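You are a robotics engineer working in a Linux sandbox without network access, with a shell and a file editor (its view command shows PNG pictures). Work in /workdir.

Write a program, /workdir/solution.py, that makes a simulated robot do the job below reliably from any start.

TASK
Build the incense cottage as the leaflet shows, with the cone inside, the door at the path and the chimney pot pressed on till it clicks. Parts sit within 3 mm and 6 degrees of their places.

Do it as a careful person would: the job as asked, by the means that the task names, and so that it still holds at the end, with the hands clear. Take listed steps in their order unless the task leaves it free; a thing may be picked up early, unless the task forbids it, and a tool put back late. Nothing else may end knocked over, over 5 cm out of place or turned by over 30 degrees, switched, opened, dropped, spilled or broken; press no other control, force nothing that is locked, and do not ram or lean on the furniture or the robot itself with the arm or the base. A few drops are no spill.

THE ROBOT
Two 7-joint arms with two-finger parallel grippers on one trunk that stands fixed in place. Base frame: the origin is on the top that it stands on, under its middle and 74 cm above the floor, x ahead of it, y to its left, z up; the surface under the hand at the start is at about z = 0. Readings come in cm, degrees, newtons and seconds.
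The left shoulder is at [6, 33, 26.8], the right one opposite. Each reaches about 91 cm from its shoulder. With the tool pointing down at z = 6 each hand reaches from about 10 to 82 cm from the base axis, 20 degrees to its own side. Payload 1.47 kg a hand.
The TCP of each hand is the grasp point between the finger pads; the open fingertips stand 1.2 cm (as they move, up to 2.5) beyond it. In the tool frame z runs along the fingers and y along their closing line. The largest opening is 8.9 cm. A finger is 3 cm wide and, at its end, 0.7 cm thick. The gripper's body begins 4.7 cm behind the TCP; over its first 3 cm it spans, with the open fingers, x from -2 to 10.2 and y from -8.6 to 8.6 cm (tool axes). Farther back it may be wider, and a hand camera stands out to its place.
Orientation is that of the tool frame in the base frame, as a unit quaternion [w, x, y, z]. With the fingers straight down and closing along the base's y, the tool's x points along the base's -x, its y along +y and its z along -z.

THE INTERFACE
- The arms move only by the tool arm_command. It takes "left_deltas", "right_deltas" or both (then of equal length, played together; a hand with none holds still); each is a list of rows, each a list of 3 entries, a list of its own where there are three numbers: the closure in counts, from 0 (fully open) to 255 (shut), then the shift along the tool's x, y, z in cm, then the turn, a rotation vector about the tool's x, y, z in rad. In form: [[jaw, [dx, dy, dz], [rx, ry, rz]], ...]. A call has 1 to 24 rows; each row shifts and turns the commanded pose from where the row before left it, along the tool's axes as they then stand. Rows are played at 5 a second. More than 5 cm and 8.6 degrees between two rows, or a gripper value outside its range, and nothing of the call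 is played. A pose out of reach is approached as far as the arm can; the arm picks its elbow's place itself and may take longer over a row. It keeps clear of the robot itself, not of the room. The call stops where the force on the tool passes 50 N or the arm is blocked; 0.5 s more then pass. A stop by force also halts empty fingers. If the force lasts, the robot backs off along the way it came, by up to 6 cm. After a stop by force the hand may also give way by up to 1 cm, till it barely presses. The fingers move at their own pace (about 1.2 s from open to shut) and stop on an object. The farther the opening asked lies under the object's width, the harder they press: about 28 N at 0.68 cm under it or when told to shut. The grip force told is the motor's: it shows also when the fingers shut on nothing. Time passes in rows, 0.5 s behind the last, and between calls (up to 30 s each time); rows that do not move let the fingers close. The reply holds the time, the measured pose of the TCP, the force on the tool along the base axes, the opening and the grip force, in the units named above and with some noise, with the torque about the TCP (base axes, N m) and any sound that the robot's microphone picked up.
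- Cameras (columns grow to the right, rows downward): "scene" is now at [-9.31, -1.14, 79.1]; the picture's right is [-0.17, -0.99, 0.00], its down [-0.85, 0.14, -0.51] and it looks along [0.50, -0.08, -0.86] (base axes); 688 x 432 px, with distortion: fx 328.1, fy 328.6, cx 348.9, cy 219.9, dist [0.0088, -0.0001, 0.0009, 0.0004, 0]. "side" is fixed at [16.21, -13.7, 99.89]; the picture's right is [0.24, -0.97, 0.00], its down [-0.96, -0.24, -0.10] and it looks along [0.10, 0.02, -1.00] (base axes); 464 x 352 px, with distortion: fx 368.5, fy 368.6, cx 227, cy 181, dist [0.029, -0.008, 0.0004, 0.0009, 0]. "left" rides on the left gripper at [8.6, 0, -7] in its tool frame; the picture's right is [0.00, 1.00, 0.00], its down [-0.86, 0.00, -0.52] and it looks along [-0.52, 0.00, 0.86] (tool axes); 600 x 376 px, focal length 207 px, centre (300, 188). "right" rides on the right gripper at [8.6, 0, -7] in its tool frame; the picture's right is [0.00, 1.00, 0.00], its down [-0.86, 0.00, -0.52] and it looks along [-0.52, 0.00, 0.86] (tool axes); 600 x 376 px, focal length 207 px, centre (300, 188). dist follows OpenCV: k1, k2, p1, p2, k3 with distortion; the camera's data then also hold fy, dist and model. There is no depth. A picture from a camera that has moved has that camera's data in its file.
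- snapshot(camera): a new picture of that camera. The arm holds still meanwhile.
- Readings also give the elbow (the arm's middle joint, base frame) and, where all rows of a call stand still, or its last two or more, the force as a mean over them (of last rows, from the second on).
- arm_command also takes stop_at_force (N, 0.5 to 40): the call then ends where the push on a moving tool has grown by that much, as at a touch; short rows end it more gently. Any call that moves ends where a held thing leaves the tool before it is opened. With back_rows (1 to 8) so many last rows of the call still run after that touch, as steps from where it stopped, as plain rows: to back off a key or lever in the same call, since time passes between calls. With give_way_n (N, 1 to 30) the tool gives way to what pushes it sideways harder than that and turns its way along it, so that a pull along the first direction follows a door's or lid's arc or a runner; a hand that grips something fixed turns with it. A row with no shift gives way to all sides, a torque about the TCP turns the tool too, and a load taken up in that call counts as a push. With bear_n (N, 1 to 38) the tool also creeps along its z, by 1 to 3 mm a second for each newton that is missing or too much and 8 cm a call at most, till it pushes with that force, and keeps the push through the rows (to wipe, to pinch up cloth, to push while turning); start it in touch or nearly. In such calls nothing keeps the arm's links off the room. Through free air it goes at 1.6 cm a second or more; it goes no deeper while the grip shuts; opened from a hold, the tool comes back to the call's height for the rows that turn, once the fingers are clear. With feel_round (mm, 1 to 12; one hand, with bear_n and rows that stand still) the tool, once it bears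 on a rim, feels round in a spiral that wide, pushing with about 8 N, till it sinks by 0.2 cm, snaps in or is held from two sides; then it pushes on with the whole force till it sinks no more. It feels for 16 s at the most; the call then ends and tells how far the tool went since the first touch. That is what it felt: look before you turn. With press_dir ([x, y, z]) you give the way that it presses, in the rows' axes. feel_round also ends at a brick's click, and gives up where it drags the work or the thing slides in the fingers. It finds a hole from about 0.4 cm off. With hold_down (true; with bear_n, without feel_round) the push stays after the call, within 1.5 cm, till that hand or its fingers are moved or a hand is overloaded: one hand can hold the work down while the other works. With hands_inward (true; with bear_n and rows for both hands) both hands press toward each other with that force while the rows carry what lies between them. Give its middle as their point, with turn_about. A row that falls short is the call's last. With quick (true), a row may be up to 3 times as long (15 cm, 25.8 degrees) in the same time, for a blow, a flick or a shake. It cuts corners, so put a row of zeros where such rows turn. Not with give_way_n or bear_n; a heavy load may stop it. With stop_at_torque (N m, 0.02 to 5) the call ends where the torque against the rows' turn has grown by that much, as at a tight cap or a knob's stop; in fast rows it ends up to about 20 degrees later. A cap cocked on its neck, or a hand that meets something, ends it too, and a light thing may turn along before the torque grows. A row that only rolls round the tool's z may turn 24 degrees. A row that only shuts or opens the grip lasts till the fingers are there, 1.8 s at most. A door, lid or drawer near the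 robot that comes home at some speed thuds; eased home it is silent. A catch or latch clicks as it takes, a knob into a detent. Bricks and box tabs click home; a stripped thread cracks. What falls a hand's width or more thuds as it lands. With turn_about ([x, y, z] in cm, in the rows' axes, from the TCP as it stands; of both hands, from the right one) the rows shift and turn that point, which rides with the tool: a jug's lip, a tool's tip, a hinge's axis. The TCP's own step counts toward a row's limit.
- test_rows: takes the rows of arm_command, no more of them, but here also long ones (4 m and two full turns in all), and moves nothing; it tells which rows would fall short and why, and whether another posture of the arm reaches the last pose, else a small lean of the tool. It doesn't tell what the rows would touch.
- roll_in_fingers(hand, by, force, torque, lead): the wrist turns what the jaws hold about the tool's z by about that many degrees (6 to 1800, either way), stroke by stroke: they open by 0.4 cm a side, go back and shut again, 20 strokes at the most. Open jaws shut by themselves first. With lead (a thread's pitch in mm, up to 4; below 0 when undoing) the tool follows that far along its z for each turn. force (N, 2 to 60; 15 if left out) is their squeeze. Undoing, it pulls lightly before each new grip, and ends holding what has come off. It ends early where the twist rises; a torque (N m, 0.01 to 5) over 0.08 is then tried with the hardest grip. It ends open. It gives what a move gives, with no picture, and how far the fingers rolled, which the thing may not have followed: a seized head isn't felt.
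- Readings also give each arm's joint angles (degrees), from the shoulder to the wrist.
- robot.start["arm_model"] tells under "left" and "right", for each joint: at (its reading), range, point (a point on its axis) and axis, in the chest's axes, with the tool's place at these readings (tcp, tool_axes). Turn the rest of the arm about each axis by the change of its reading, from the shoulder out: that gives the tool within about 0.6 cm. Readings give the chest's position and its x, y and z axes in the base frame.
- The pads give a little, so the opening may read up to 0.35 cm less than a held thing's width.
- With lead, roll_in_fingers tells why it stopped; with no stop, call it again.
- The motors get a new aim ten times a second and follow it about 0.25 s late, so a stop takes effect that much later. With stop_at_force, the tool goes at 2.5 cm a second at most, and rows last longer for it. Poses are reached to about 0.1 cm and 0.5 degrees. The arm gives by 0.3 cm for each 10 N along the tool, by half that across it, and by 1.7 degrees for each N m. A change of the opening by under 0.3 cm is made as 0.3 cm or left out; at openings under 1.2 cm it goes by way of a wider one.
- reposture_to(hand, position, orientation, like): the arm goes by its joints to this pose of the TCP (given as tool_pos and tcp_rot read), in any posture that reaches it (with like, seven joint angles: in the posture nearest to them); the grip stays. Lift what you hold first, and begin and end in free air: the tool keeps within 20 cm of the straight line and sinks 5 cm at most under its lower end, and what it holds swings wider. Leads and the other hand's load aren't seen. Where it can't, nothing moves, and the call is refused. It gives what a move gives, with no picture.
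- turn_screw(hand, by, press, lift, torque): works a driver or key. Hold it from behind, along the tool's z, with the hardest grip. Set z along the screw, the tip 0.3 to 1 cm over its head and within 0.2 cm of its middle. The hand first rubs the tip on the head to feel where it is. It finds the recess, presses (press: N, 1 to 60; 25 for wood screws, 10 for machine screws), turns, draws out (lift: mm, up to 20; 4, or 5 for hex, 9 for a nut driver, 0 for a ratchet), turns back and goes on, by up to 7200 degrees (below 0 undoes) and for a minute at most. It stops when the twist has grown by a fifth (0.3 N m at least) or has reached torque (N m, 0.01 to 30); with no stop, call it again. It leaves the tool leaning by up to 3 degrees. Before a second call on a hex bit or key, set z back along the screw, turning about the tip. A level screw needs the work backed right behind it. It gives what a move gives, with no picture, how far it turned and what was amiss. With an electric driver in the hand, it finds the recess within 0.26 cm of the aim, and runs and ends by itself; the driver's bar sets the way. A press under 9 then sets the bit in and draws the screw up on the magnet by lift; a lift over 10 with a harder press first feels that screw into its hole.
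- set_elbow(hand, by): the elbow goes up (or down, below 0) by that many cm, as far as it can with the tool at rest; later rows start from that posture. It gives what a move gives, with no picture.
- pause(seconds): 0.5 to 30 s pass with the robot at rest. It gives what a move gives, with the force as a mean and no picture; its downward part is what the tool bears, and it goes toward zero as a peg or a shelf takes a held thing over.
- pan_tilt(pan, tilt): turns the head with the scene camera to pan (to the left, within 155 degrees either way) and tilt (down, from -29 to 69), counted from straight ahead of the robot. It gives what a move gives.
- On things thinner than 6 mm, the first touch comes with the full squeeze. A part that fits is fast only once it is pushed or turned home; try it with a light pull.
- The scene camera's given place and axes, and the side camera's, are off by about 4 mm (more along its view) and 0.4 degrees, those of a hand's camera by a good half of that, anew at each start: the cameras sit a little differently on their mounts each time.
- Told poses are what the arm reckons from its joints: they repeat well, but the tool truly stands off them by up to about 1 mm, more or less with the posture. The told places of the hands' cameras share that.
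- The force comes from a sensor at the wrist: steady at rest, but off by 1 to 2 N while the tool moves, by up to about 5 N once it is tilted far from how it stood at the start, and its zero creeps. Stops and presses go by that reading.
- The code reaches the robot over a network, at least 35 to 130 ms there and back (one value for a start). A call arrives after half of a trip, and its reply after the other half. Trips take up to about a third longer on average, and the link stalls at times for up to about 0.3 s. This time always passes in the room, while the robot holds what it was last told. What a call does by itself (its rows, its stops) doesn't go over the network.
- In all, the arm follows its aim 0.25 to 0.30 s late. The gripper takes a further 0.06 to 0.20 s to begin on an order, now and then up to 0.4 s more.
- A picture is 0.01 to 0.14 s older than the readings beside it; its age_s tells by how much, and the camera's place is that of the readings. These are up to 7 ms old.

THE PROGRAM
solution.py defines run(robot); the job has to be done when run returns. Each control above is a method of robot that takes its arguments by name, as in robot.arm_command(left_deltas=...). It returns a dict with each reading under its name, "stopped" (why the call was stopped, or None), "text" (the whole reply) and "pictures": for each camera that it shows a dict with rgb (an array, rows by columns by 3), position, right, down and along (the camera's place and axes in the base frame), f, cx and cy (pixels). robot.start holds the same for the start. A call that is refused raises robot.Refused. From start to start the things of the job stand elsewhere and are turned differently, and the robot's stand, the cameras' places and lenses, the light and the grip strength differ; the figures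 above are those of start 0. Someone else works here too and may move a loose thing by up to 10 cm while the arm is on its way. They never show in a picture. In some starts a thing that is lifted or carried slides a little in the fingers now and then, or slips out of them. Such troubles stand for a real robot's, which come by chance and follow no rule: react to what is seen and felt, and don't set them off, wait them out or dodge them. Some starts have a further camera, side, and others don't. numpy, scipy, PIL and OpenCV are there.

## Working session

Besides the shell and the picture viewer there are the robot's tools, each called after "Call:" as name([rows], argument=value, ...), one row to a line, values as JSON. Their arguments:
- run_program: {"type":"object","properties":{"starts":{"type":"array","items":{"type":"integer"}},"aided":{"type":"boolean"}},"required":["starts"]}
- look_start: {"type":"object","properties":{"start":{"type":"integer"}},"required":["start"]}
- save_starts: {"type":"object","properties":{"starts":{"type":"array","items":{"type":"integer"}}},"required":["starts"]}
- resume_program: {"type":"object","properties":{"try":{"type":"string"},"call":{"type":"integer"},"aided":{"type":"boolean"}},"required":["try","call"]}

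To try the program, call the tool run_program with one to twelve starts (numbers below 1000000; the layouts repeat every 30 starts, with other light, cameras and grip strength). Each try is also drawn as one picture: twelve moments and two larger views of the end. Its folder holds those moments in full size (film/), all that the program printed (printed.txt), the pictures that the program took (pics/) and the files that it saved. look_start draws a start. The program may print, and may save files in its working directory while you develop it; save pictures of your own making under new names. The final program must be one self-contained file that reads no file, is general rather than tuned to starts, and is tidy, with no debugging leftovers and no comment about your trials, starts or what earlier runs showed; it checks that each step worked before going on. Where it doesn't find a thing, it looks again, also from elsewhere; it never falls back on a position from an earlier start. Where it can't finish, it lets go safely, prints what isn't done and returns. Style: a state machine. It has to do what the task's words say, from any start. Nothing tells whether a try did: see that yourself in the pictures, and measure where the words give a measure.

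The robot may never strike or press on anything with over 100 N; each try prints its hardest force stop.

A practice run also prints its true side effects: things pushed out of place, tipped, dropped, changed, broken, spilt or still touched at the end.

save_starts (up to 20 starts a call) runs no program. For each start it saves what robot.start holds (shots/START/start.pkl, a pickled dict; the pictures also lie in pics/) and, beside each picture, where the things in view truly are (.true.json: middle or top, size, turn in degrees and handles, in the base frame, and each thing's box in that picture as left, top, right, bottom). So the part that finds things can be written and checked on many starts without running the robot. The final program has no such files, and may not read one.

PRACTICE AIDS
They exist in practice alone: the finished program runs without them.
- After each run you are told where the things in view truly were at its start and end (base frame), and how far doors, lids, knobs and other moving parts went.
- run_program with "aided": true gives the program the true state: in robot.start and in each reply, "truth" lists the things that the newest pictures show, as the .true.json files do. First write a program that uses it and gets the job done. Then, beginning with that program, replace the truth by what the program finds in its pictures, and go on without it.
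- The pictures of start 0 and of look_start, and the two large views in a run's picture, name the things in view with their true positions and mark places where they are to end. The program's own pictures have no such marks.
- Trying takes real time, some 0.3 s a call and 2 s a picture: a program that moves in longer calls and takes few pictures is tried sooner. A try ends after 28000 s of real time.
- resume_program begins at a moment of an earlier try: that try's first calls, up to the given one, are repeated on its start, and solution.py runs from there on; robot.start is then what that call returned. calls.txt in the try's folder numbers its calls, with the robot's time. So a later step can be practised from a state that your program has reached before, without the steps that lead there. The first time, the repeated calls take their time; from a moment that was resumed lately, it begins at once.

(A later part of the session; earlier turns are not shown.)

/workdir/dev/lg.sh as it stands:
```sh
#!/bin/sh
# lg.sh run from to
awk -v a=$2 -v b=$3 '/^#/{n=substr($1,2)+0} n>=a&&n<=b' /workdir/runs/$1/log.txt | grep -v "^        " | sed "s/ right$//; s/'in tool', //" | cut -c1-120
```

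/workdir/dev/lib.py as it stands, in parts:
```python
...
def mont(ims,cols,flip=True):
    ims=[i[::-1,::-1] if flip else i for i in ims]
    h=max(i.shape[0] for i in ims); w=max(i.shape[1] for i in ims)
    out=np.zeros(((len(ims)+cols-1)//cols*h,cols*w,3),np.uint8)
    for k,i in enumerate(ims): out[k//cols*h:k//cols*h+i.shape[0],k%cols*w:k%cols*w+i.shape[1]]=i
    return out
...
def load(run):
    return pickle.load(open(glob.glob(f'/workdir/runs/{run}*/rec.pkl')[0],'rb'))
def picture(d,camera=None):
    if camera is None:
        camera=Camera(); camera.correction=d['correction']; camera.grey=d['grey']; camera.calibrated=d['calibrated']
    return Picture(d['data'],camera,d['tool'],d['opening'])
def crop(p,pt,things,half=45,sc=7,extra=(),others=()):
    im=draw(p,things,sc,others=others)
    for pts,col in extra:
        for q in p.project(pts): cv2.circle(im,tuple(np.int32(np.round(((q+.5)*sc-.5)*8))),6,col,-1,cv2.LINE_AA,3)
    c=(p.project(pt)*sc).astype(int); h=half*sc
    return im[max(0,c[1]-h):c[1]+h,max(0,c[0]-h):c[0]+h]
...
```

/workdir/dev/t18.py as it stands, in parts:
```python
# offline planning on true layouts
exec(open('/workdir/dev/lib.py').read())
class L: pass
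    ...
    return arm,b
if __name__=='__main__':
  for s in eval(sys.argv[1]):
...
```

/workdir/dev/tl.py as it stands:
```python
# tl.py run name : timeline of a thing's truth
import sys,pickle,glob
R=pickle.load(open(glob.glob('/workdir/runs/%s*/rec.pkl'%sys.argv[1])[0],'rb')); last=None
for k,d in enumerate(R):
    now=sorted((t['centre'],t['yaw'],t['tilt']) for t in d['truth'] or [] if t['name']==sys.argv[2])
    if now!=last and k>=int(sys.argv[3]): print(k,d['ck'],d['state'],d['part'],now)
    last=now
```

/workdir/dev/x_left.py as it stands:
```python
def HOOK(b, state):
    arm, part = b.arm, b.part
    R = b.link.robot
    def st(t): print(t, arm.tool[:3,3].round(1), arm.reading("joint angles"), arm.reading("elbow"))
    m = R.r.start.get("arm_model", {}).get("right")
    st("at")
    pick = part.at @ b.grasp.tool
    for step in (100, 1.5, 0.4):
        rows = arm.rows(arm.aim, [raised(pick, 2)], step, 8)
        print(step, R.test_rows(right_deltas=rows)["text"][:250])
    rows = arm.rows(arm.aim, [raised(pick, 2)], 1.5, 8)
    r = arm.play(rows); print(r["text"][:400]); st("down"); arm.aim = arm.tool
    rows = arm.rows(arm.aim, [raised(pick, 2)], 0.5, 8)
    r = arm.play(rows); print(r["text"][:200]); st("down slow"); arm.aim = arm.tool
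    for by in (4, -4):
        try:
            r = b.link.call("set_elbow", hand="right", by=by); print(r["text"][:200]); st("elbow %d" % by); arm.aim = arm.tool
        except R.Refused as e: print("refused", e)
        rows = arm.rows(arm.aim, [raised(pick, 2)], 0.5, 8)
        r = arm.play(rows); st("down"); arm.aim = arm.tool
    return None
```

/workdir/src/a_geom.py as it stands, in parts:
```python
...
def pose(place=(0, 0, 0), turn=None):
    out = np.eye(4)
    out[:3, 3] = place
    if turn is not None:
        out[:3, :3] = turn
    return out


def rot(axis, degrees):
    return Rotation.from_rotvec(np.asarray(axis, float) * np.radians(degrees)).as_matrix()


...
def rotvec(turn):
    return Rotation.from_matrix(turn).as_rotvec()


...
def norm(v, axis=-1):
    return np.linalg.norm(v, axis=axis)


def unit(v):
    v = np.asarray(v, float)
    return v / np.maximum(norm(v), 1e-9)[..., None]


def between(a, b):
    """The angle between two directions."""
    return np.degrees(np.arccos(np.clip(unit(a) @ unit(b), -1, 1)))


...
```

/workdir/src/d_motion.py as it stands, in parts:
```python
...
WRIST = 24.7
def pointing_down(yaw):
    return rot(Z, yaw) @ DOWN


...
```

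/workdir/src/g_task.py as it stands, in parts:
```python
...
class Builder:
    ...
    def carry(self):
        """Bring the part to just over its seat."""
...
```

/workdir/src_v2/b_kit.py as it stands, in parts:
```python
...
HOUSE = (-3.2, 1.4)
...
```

```bash
cd /workdir && python3 dev/chk.py 027; dev/lg.sh 027_start7 76 101 | grep -v "^    refit base" | cut -c1-110
```

```text
027_start10 worst 0.10 pot 15.9 []
027_start12 worst 0.11 pot 15.9 []
027_start2 worst 0.10 pot 15.9 []
027_start6 worst 0.20 pot 15.9 []
027_start7 worst 0.22 pot 15.9 ['cottage roof 0.22 tilt 0 yaw 0', 'chimney pot 0.22 tilt 0 yaw 0']
027_start8 worst 0.09 pot 15.9 []
#76 415s/421/57 carry roof
#77 423s/428/57 align roof
    picture 50 ([37.4, -8.8, 14.3], 90.0, 0, [-0.07, -0.03, 3.37])
    in hand 0.92 [ 0.   -0.05 -0.04] [0.2 0.  0. ]
#78 423s/430/58 insert roof
    insert True short [-0.05 -0.   -0.07] []
#79 430s/436/58 release roof
#80 433s/438/58 verify roof
    picture 51 ([37.4, -8.7, 12.0], 90.0, 0, [0.02, -0.02, 8.43])
    picture 52 ([37.4, -8.7, 12.0], 90.0, 0, [2.99, -0.08, 11.02])
    seat outer end wall 0.67 0.11 0.59 39.8
    seat roof 0.92 0.92 0.14 0.3
#81 437s/442/59 choose roof
#82 437s/442/59 plan chimney pot
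    option 0.6 roof  tilts 0 0 rolls 46.0 292.0 True
#83 437s/443/60 approach chimney pot
    picture 53 ([51.2, -25.8, 1.3], -76.0, 0, [-0.01, -0.01, 8.76])
    refit chimney pot 0.96 [-0.03 -0.   -0.  ] 1.1
#84 446s/448/60 take chimney pot
    picture 54 ([51.2, -25.8, 1.3], -76.0, 0, [0.01, 0.05, 1.7])
    refit chimney pot 0.93 [-0.   -0.    0.01] 2.3
    gripped 2.37 [0.4, -0.6, -0.1] [-0.012  0.013 -0.056]
#85 454s/452/60 carry chimney pot
#86 464s/462/60 align chimney pot
    picture 55 ([37.4, -8.7, 18.3], -162.0, 0, [-0.0, 0.01, 1.76])
    refit roof 0.9 [ 0.02  0.04 -0.  ] 0.3
    in hand 0.95 [ 0.   -0.02 -0.02] [ 0.1 -0.   0. ]
#87 464s/463/60 insert chimney pot
    insert True short [0.01 0.03 0.57] []
    FELT [ 0.07  0.08 -0.03]
#88 488s/506/60 release chimney pot
#89 491s/509/60 verify chimney pot
    picture 56 ([37.5, -8.6, 16.0], -163.0, 0, [-0.07, 0.31, 5.66])
    picture 57 ([37.5, -8.6, 16.0], -163.0, 0, [3.39, 0.3, 10.58])
    UNSEATED roof 0.34 0.61 0.78 3.5
    UNSEATED chimney pot 0.35 0.96 0.71 0.1
#90 495s/512/61 choose chimney pot
#91 495s/512/61 examine roof
    picture 58 ([37.5, -8.6, 12.0], 107.0, 0, [2.78, 0.32, 12.3])
    picture 59 ([37.5, -8.6, 12.0], 107.0, 0, [3.21, 0.29, 12.23])
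    picture 60 ([37.5, -8.6, 12.0], 107.0, 0, [3.28, -0.14, 12.31])
    picture 61 ([37.5, -8.6, 12.0], 107.0, 0, [2.84, -0.28, 12.34])
    UNSEATED roof 0.38 0.4 0.18 4.3
    fallen roof 0.94 (array([37.5, -8.6, 12. ]), 0)
#92 512s/558/96 plan roof
    option 3.6 base  tilts 0 0 rolls 69.0 52.0 True
#93 512s/571/97 approach roof
    picture 62 ([37.5, -8.6, 12.0], 107.0, 0, [-0.11, -0.26, 9.82])
    refit roof 0.93 [-0. -0. -0.] 0.1
#94 545s/573/97 take roof
    picture 63 ([37.5, -8.6, 12.0], 107.0, 0, [-0.07, -0.29, 2.87])
    refit roof 0.93 [0.   0.   0.02] 0.1
    gripped 2.6 [0.2, 0.0, 0.2] [-0.05  -0.289 -0.508]
#95 554s/581/97 carry roof
#96 557s/585/97 align roof
    picture 64 ([36.8, -8.9, 13.9], 90.0, 1, [-0.06, -0.0, 2.87])
    in hand 0.74 [0.02 0.3  0.09] [ 0.6 -0.  -0.3]
#97 557s/586/98 insert roof
    insert True short [-0.16  0.24  0.09] []
#98 564s/593/98 release roof
#99 567s/595/98 verify roof
    picture 65 ([37.2, -8.9, 12.0], 90.0, 0, [-0.2, -0.1, 7.97])
    picture 66 ([37.2, -8.9, 12.0], 90.0, 0, [2.84, 0.16, 11.0])
    seat roof 0.94 0.95 0.28 0.3
#100 570s/598/99 choose roof
#101 570s/598/99 examine chimney pot
    picture 67 ([37.2, -8.9, 16.0], 180.0, 0, [3.26, 0.31, 12.09])
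    picture 68 ([37.2, -8.9, 16.0], 180.0, 0, [2.73, 0.29, 12.09])
    picture 69 ([37.2, -8.9, 16.0], 180.0, 0, [2.59, -0.28, 12.08])
    picture 70 ([37.2, -8.9, 16.0], 180.0, 0, [3.16, -0.3, 12.11])
    seat chimney pot 0.94 0.94 0.26 1.1
```

```bash
cd /workdir && cat > dev/ik.py <<'E'
exec(open('/workdir/dev/lib.py').read())
from scipy.optimize import least_squares
M=pickle.load(open('/workdir/shots/16/start.pkl','rb'))['arm_model']['right']
def fk(q):
    T=np.eye(4); pts=[]
    for a,p,ax,v in zip(M['at'],M['point'],M['axis'],q):
        p=np.array(p)+(0,0,26.8); pts.append(carry(T,p)); T=T@pose(p,rot(unit(ax),v-a))@pose(-p)
    return T@pose(np.array(M['tcp'])+(0,0,26.8),np.array(M['tool_axes']).T),pts
def ik(t):
    b=np.degrees(np.arctan2(t[1,3]+33,t[0,3]-6)); best=None
    for r in (-90,90):
        def f(q):
            T,_=fk(q); return np.r_[T[:3,3]-t[:3,3],20*rotvec(T[:3,:3].T@t[:3,:3]),q[2]*0.1]
        s=least_squares(f,[b,-40,0,150,0,80,r])
        if best is None or s.cost<best.cost: best=s
    return best.x
if __name__=='__main__':
  def rep(tag,t):
    q=ik(t); T,p=fk(q); W=t[:3,3]-WRIST*t[:3,2]-(6,-33,26.8)
    print(tag,'r %.1f z %.1f tilt %.0f'%(norm(t[:2,3]-(6,-33)),t[2,3],between(t[:3,2],-Z)),'stretch %.1f wr %.1f'%(norm(W),norm(W[:2])),q[[1,3,4,5]].round(),'d6 %.1f'%norm(p[5]-(6,-33,26.8)))
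  for tilt,r in ((0,17.5),(0,20),(15,12),(15,14),(30,10)):
    for z in (2.5,7,14): rep('lim',pose((6+r,-33,z),rot(Y,tilt)@pointing_down(180)))
  for run in ('027_start12','027_start10','023_start9','023_start27','027_start7','027_start6','027_start2','023_start16'):
    for d in load(run):
        if d['state']=='take' and norm(d['tool'][:2,3]-(6,-33))<19: rep(run+' '+d['part'],d['tool'])
E
python3 dev/ik.py
```

```text
lim r 17.5 z 2.5 tilt 0 stretch 17.5 wr 17.5 [-37. 188.  -0.  29.] d6 9.9
lim r 17.5 z 7.0 tilt 0 stretch 18.2 wr 17.5 [-56. 186.  -0.  51.] d6 11.0
lim r 17.5 z 14.0 tilt 0 stretch 21.2 wr 17.5 [-67. 177.  -0.  70.] d6 15.5
lim r 20.0 z 2.5 tilt 0 stretch 20.0 wr 20.0 [-27. 183.  -0.  24.] d6 12.4
lim r 20.0 z 7.0 tilt 0 stretch 20.6 wr 20.0 [-44. 181.  -0.  43.] d6 13.3
lim r 20.0 z 14.0 tilt 0 stretch 23.3 wr 20.0 [-57. 174.  -0.  63.] d6 17.2
lim r 12.0 z 2.5 tilt 15 stretch 18.4 wr 18.4 [-38. 186.  -0.  47.] d6 11.2
lim r 12.0 z 7.0 tilt 15 stretch 18.8 wr 18.4 [-53. 183.  -0.  66.] d6 12.6
lim r 12.0 z 14.0 tilt 15 stretch 21.5 wr 18.4 [-63. 174.  -0.  84.] d6 17.1
lim r 14.0 z 2.5 tilt 15 stretch 20.4 wr 20.4 [-30. 182.  -0.  43.] d6 13.1
lim r 14.0 z 7.0 tilt 15 stretch 20.8 wr 20.4 [-44. 179.  -0.  60.] d6 14.4
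lim r 14.0 z 14.0 tilt 15 stretch 23.2 wr 20.4 [-55. 171.  -0.  79.] d6 18.4
lim r 10.0 z 2.5 tilt 30 stretch 22.5 wr 22.3 [-19. 176.  -0.  53.] d6 15.8
lim r 10.0 z 7.0 tilt 30 stretch 22.4 wr 22.3 [-33. 175.  -0.  68.] d6 16.7
lim r 10.0 z 14.0 tilt 30 stretch 23.9 wr 22.3 [-46. 168.  -0.  88.] d6 20.0
027_start12 short fir r 15.9 z 7.1 tilt 0 stretch 16.7 wr 16.0 [-67. 188.  -0.  58.] d6 9.7
027_start10 burner cup r 11.9 z 3.9 tilt 30 stretch 24.3 wr 24.2 [-19. 173.   0.  57.] d6 17.8
027_start10 burner cup r 12.8 z 3.9 tilt 15 stretch 19.2 wr 19.2 [-40. 183.  -1.  51.] d6 12.2
027_start10 incense cone r 18.8 z 3.7 tilt 15 stretch 25.2 wr 25.2 [-20. 172.   2.  43.] d6 18.0
023_start9 incense cone r 12.3 z 4.0 tilt 30 stretch 24.4 wr 24.4 [-19. 172.  -5.  57.] d6 17.9
023_start9 short fir r 16.4 z 7.3 tilt 0 stretch 17.2 wr 16.4 [-64. 187.  -0.  56.] d6 10.2
023_start27 incense cone r 13.6 z 4.0 tilt 30 stretch 25.9 wr 25.9 [-16. 169.  -0.  56.] d6 19.4
023_start27 inner end wall r 18.5 z 8.4 tilt 0 stretch 19.4 wr 18.4 [-55. 183.  -0.  52.] d6 12.5
023_start27 short fir r 13.3 z 7.6 tilt 30 stretch 19.7 wr 19.5 [-44. 180. -23.  68.] d6 13.8
027_start7 burner cup r 12.8 z 3.9 tilt 30 stretch 23.7 wr 23.6 [-20. 174. -14.  55.] d6 17.2
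027_start6 burner cup r 13.1 z 3.9 tilt 30 stretch 25.1 wr 25.0 [-17. 171.   7.  56.] d6 18.6
027_start2 burner cup r 17.0 z 3.9 tilt 15 stretch 21.8 wr 21.8 [-29. 178. -14.  43.] d6 14.7
023_start16 burner cup r 10.9 z 2.9 tilt 45 stretch 29.0 wr 28.3 [ -0. 163.  -3.  62.] d6 22.9
023_start16 incense cone r 15.5 z 3.6 tilt 15 stretch 21.9 wr 21.8 [-29. 178.  -1.  46.] d6 14.7
```

```bash
cd /workdir && for n in "end wall" "door wall" "two-window wall"; do python3 dev/tl.py 027_start7 "$n" 52; done; cat > /tmp/a.py <<'E'
exec(open('/workdir/dev/lib.py').read())
R=load('027_start7'); ims=[]
for k in (50,56,58,60):
    d=R[k]; p=picture(d); base=d['things'][0][1]
    ims.append(crop(p,carry(base,(*HOUSE,9)),[],half=130,sc=2))
cv2.imwrite('/workdir/view/a.png',mont(ims,2))
E
python3 /tmp/a.py
```

```text
56 89 verify chimney pot [([37.3, -13.7, 5.3], 0.0, 3), ([37.4, -3.7, 5.3], -180.0, 6)]
64 96 align roof [([37.3, -13.6, 5.3], 0.0, 0), ([37.4, -4.0, 5.3], 180.0, 0)]
65 99 verify roof [([37.4, -13.6, 5.3], 0.0, 0), ([37.4, -4.0, 5.3], 180.0, 1)]
71 106 approach short fir [([37.4, -13.6, 5.3], 0.0, 0), ([37.4, -4.0, 5.3], -180.0, 0)]
56 89 verify chimney pot [([33.4, -8.8, 5.3], 90.0, 7)]
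64 96 align roof [([33.8, -8.8, 5.3], 90.0, 0)]
65 99 verify roof [([33.8, -8.8, 5.3], 90.0, 1)]
71 106 approach short fir [([33.8, -8.8, 5.3], 90.0, 0)]
56 89 verify chimney pot [([41.5, -8.8, 5.3], 90.0, 9)]
64 96 align roof [([41.0, -8.8, 5.3], 90.0, 0)]
```

View /workdir/view/a.png

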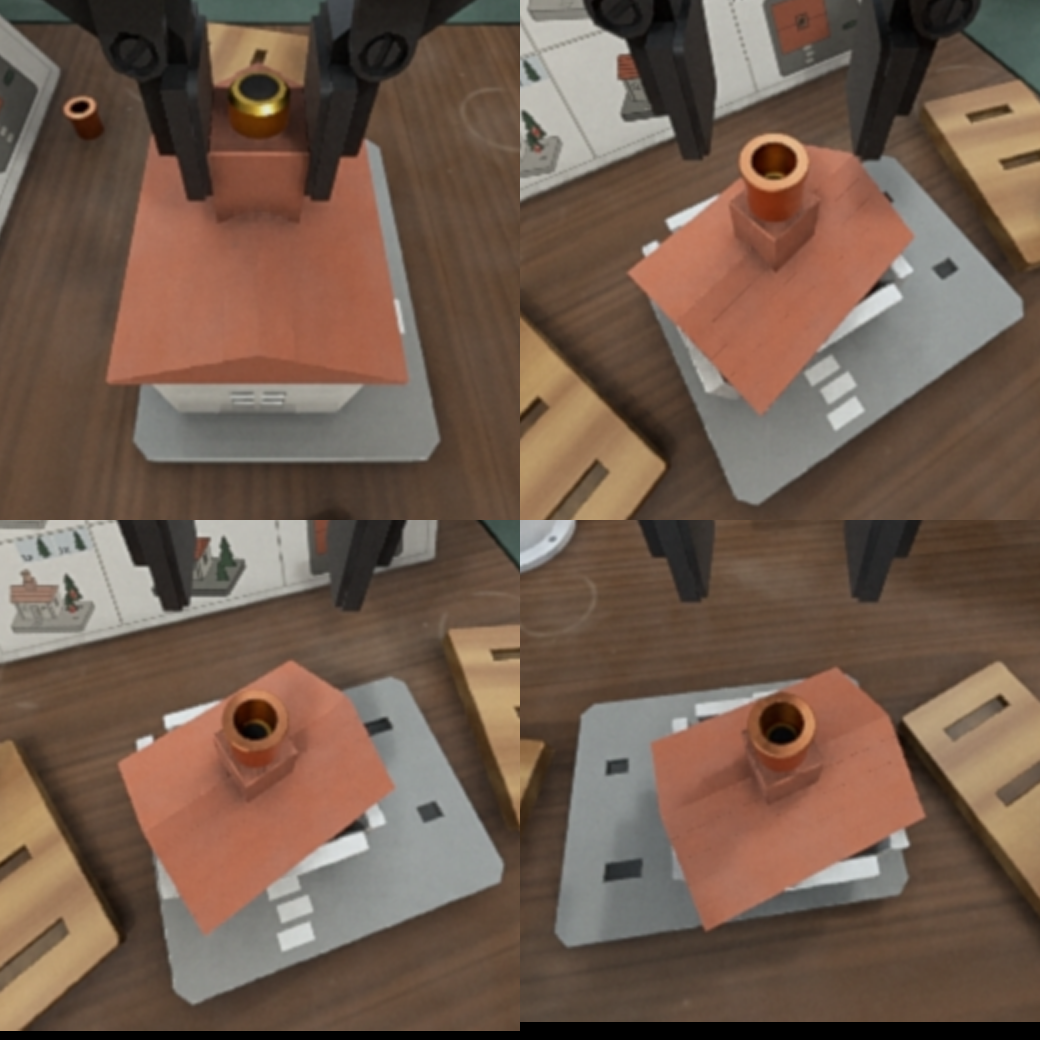

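```bash
cd /workdir && wc -l src/*.py dev/footer.py && cat build.sh && cat src/a_geom.py src/b_kit.py
```

```text
  208 src/a_geom.py
   99 src/b_kit.py
  344 src/c_vision.py
  180 src/d_motion.py
  273 src/e_bench.py
  154 src/f_plan.py
  423 src/g_task.py
   78 dev/footer.py
 1759 total
#!/bin/sh
cd /workdir && cat src/*.py > solution.py && if [ "$1" != final ]; then cat dev/footer.py $1 >> solution.py; fi && python3 -c "import ast;ast.parse(open('solution.py').read())"
import collections
import functools
import itertools
import re

import cv2
import numpy as np
from scipy.spatial import ConvexHull
from scipy.spatial.transform import Rotation

# ------------------------------------------------------------------ geometry
# Lengths are in cm, angles in degrees; a pose is a 4 x 4 matrix.

X, Y, Z = np.eye(3)


def pose(place=(0, 0, 0), turn=None):
    out = np.eye(4)
    out[:3, 3] = place
    if turn is not None:
        out[:3, :3] = turn
    return out


def rot(axis, degrees):
    return Rotation.from_rotvec(np.asarray(axis, float) * np.radians(degrees)).as_matrix()


def flat(x, y, z, yaw):
    return pose((x, y, z), rot(Z, yaw))


def shifted(at, by):
    return pose(at[:3, 3] + by, at[:3, :3])


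def inverse(at):
    return pose(-at[:3, :3].T @ at[:3, 3], at[:3, :3].T)


def carry(at, points):
    return np.asarray(points, float) @ at[:3, :3].T + at[:3, 3]


def rotvec(turn):
    return Rotation.from_matrix(turn).as_rotvec()


def twist(six):
    """The pose of a shift (cm) and a rotation vector (rad)."""
    return pose(six[:3], Rotation.from_rotvec(six[3:]).as_matrix())


def yaw_of(at):
    return np.degrees(np.arctan2(at[1, 0], at[0, 0]))


def wrap(angle, period=360.0):
    return (angle + period / 2) % period - period / 2


def norm(v, axis=-1):
    return np.linalg.norm(v, axis=axis)


def unit(v):
    v = np.asarray(v, float)
    return v / np.maximum(norm(v), 1e-9)[..., None]


def between(a, b):
    """The angle between two directions."""
    return np.degrees(np.arccos(np.clip(unit(a) @ unit(b), -1, 1)))


def turn_onto(a, b):
    """The least turn that takes one direction to another."""
    return rot(unit(np.cross(a, b)), between(a, b))


def first(entry):
    return entry[0]


def apart(a, b):
    """Distance and angle between two poses."""
    return norm(a[:3, 3] - b[:3, 3]), np.degrees(norm(rotvec(a[:3, :3].T @ b[:3, :3])))


class Solid:
    """A convex body: its corners, its bounding planes and its edges."""

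    def __init__(self, corners):
        self.corners = np.array(corners, float)
        hull = ConvexHull(self.corners)
        self.planes = np.unique(hull.equations.round(5) + 0.0, axis=0)
        self.facets = self.corners[hull.simplices]
        self.edges = []
        for i, (facet, others) in enumerate(zip(hull.simplices, hull.neighbors)):
            for k, j in enumerate(others):
                n1, n2 = hull.equations[[i, j], :3]
                if i < j and n1 @ n2 < 0.9999:
                    self.edges.append((*self.corners[np.delete(facet, k)], n1, n2))

    def depth(self, points):
        """Signed distance of the points from the surface (never too large), negative inside."""
        return (points @ self.planes[:, :3].T + self.planes[:, 3]).max(axis=-1)

    def scatter(self, step):
        """Points strewn over the surface, about a step apart."""
        a, b, c = self.facets.transpose(1, 0, 2)
        area = norm(np.cross(b - a, c - a)) / 2
        random = np.random.default_rng(0)
        picks = random.choice(len(area), int(area.sum() / step ** 2) + 1, p=area / area.sum())
        return (self.facets[picks] * random.dirichlet((1, 1, 1), len(picks))[..., None]).sum(axis=1)

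    def hides(self, eye, points, slack=0.03):
        """Whether the solid stands between the eye and each point."""
        start = self.planes[:, :3] @ eye + self.planes[:, 3] + slack
        rate = (points - eye) @ self.planes[:, :3].T
        cut = -start / np.where(np.abs(rate) < 1e-9, 1e-9, rate)
        enter = np.where(rate < -1e-9, cut, 0).max(axis=1)
        leave = np.where(rate >= -1e-9, cut, 1).min(axis=1)
        return np.maximum(enter, 0) < np.minimum(leave, 1)


def box(x0, x1, y0, y1, z0, z1):
    return Solid(list(itertools.product((x0, x1), (y0, y1), (z0, z1))))


def plate(outline, thickness):
    """A convex outline in x and z, thick along y."""
    return Solid([(x, y, z) for x, z in outline for y in (-thickness / 2, thickness / 2)])


def circle(radius, z, x=0.0, y=0.0, sides=24):
    angles = np.arange(sides) * 2 * np.pi / sides
    return [(x + radius * np.cos(a), y + radius * np.sin(a), z) for a in angles]


def turned(*profile):
    """A round body from (radius, z) pairs."""
    return Solid([p for radius, z in profile for p in circle(radius, z)])


def oblong(x, y, length, width, z):
    return [(x + a * length / 2, y + b * width / 2, z) for a, b in ((-1, -1), (1, -1), (1, 1), (-1, 1))]


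def thin_out(points, count):
    return points[np.linspace(0, len(points) - 1, min(count, len(points))).astype(int)]


class Shape:
    """A thing's model: convex solids, and marks (outlines drawn on a face, with that face's normal).

    It is kept as points along its edges, for fitting, and points on its faces, for finding.
    """

    def __init__(self, colour, solids, marks=(), step=0.25):
        self.colour, self.solids = colour, solids
        self.corners = np.vstack([s.corners for s in solids])
        self.middle = (self.corners.min(axis=0) + self.corners.max(axis=0)) / 2
        self.radius = norm(self.corners - self.middle).max()
        lines = [edge for solid in solids for edge in solid.edges]
        for outline, normal in marks:
            ring = np.array(outline, float)
            lines += [(a, b, normal, normal) for a, b in zip(ring, np.roll(ring, -1, axis=0))]
        rows = []
        for a, b, n1, n2 in lines:
            count = max(1, round(norm(b - a) / step))
            rows += [(a + (b - a) * (k + 0.5) / count, unit(b - a), n1, n2) for k in range(count)]
        point, along, n1, n2 = np.array(rows).transpose(1, 0, 2)
        side = unit(n1 - n2) * 0.02
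        bare = (self.depth(point + 0.01 * n1 - side) > 0) & (self.depth(point + 0.01 * n2 + side) > 0)
        bare &= (self.depth(point + 0.01 * n1 + side) > 0) & (self.depth(point + 0.01 * n2 - side) > 0)
        self.point, self.along, self.n1, self.n2 = point[bare], along[bare], n1[bare], n2[bare]
        bend = (self.n1 * self.n2).sum(axis=1)
        self.is_mark = bend > 0.99995
        self.is_sharp = (bend < 0.85) | self.is_mark
        self.skin = np.vstack([self.point[~self.is_mark]] + [s.scatter(2 * step) for s in solids])
        self.skin = self.skin[self.depth(self.skin) > -0.01]

    def depth(self, points):
        return np.min([s.depth(points) for s in self.solids], axis=0)

    def hides(self, at, eye, points):
        """Whether the shape stands between the eye and each point."""
        back = inverse(at)
        eye, points = carry(back, eye), carry(back, points)
        near = norm(np.cross(unit(points - eye), self.middle - eye)) < self.radius
        if near.any():
            near[near] = np.any([s.hides(eye, points[near]) for s in self.solids], axis=0)
        return near


ROOMY = 2.0


def gap(shape, at, other, other_at):
    """About how far two things are apart, up to ROOMY."""
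    least = ROOMY
    if norm(carry(at, shape.middle) - carry(other_at, other.middle)) < shape.radius + other.radius + ROOMY:
        for a, b, a_in_b in ((shape, other, inverse(other_at) @ at), (other, shape, inverse(at) @ other_at)):
            points = carry(a_in_b, a.skin)
            near = ((points > b.corners.min(axis=0) - ROOMY) & (points < b.corners.max(axis=0) + ROOMY)).all(axis=1)
            least = b.depth(points[near]).min(initial=least)
    return least


# ------------------------------------------------------------------- the kit
# Walls and firs lie in their x-z plane, with z = 0 at the shoulder above the tab.

THICK, TAB, WALL_HEIGHT = 0.9, 0.85, 6.6
BASE_TOP, RACK_TOP = 2.4, 2.0
HOUSE = (-3.2, 1.4)


def tab(width):
    return box(-width / 2, width / 2, -THICK / 2, THICK / 2, -TAB, 0)


def wall(width, tab_width, openings):
    marks = [([(x0, side * THICK / 2, z0), (x1, side * THICK / 2, z0), (x1, side * THICK / 2, z1),
               (x0, side * THICK / 2, z1)], side * Y) for x0, x1, z0, z1 in openings for side in (-1, 1)]
    return Shape("pale", [box(-width / 2, width / 2, -THICK / 2, THICK / 2, 0, WALL_HEIGHT), tab(tab_width)], marks)


def panes(middle):
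    return [(middle + a, middle + b, z0, z1)
            for a, b in ((-1.15, -0.2), (0.2, 1.15)) for z0, z1 in ((2.5, 3.6), (4.0, 5.1))]


def fir(half, height, tab_width):
    tiers = [plate([(s * w * half, z * height) for w, z in ((low, z0), (high, z1)) for s in (-1, 1)], THICK)
             for low, high, z0, z1 in ((1.0, 0.5, 0, 0.32), (0.76, 0.32, 0.32, 0.645), (0.54, 0.095, 0.645, 1))]
    return Shape("green", tiers + [tab(tab_width)], step=0.2)


def base_shape():
    outline = [(a * x, b * y) for a in (-1, 1) for b in (-1, 1) for x, y in ((9.7, 7.5), (10.5, 6.7))]
    x, y = HOUSE
    slots = [(x, y + 3.55, 5.7, 1), (x, y - 3.55, 5.7, 1), (x + 4.75, y, 1, 4.1), (x - 4.75, y, 1, 4.1),
             (6.8, 4.0, 2.3, 1), (7.6, -2.5, 1.5, 1)]
    stones = [(-3.2, -3.7, 2, 0.9), (-2.9, -5.0, 2, 0.9), (-3.3, -6.3, 2, 0.9)]
    marks = [oblong(*slot, BASE_TOP) for slot in slots + stones] + [circle(1.46, BASE_TOP, x, y)]
    return Shape("pale", [Solid([(a, b, z) for a, b in outline for z in (0, BASE_TOP)])],
                 [(mark, Z) for mark in marks], step=0.35)


def rack_shape(slots):
    return Shape(None, [box(-5, 5, -8, 8, 0, RACK_TOP)],
                 [(oblong(0, y, length, 1, RACK_TOP), Z) for y, length in slots], step=0.4)


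def roof_shape():
    gable = [(x, s * y, z) for x in (-5.7, 5.7) for s in (-1, 1) for y, z in ((4.62, 0.68), (4.62, 1.05), (0, 3.95))]
    return Shape("red", [Solid(gable), box(-4.2, 4.2, -3.0, 3.0, 0, 0.7), box(-1.3, 1.3, -1.3, 1.3, 2.9, 6.37),
                         turned((0.79, 6.37), (0.79, 7.05), (0.52, 7.25))])


BASE = base_shape()
CUP = Shape("gold", [turned((1.25, 0), (1.37, 0.12), (1.37, 2.2))], [(circle(0.96, 2.21), Z)])
CONE = Shape("purple", [turned((0.66, 0), (0.78, 0.12), (0.78, 0.67), (0.3, 3.4))], step=0.15)
POT = Shape("orange", [turned((1.07, 0), (1.07, 2.0)), turned((1.05, 1.85), (1.2, 2.35), (1.2, 2.48))],
            [(circle(0.8, 2.5), Z)])
ROOF = roof_shape()
WINDOWS, DOOR = panes(-2.05) + panes(2.05), [(-1.2, 1.2, 0.3, 4.85), (-3.35, -2.05, 3.1, 4.8), (2.05, 3.35, 3.1, 4.8)]
WINDOW_WALL, DOOR_WALL, END_WALL = wall(8.4, 5.6, WINDOWS), wall(8.4, 5.6, DOOR), wall(8.0, 4.0, panes(0))
OPENINGS = {WINDOW_WALL: WINDOWS, DOOR_WALL: DOOR, END_WALL: panes(0)}
TALL_FIR = fir(2.3, 8.8, 2.2)
SHORT_FIR = fir(1.8, 5.8, 1.4)
TABS = {WINDOW_WALL: 5.6, DOOR_WALL: 5.6, END_WALL: 4.0, TALL_FIR: 2.2, SHORT_FIR: 1.4}
RACK_SLOTS = ((-5.2, 5.7), (0, 5.7), (5.2, 2.3)), ((-5.2, 4.1), (0, 4.1), (5.2, 1.5))
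RACKS = {rack_shape(slots): slots for slots in RACK_SLOTS}

# ----------------------------------------------------------------- the hands

FULL_OPENING = 8.9


def tip_reach(opening):
    """How far beyond the TCP the fingertips stand: the fingers swing on links of 5.5 cm."""
    return np.sqrt(5.5 ** 2 - (opening / 2 - 0.9) ** 2) - 3.0


@functools.lru_cache(maxsize=None)
def hand_shape(millimetres, camera):
    """Fingers, links and housing in the tool frame, with or without the camera on its bracket."""
    tip, half = tip_reach(millimetres / 10), millimetres / 20
    solids = [Solid([(a * x, b * y, z) for a in (-1, 1) for b in (-1, 1)
                     for x, y, z in ((2.7, 5.2, -6.3), (3.9, 5.6, -13.0), (4.3, 4.3, -29.0))])]
    for side in (-1, 1):
        for width, outline in (
                (1.55, [(half, tip), (half + 0.7, tip), (half + 0.7, tip - 4.3), (half, tip - 4.3)]),
                (0.9, [(half, tip - 0.9), (half + 1.25, tip - 0.9), (half + 1.25, tip - 4.3), (half, tip - 4.3)]),
                (1.5, [(half + 0.2, tip - 4.1), (half + 1.6, tip - 3.9), (half + 3.6, tip - 5.7),
                       (half + 3.9, tip - 6.6), (5.2, -9.6), (1.2, -7.4)])):
            solids.append(Solid([(x, side * y, z) for x in (-width, width) for y, z in outline]))
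    if camera:
        solids += [box(7.0, 10.8, -2.2, 2.2, -10.0, -6.0), box(3.0, 9.0, -1.0, 1.0, -14.0, -8.0),
                   box(-6.5, -3.5, -1.5, 1.5, -14.0, -9.0)]
    return Shape(None, solids, step=0.5)


def hand(opening, camera=True):
    return hand_shape(int(round(np.clip(opening, 0, FULL_OPENING) * 10)), camera)
```

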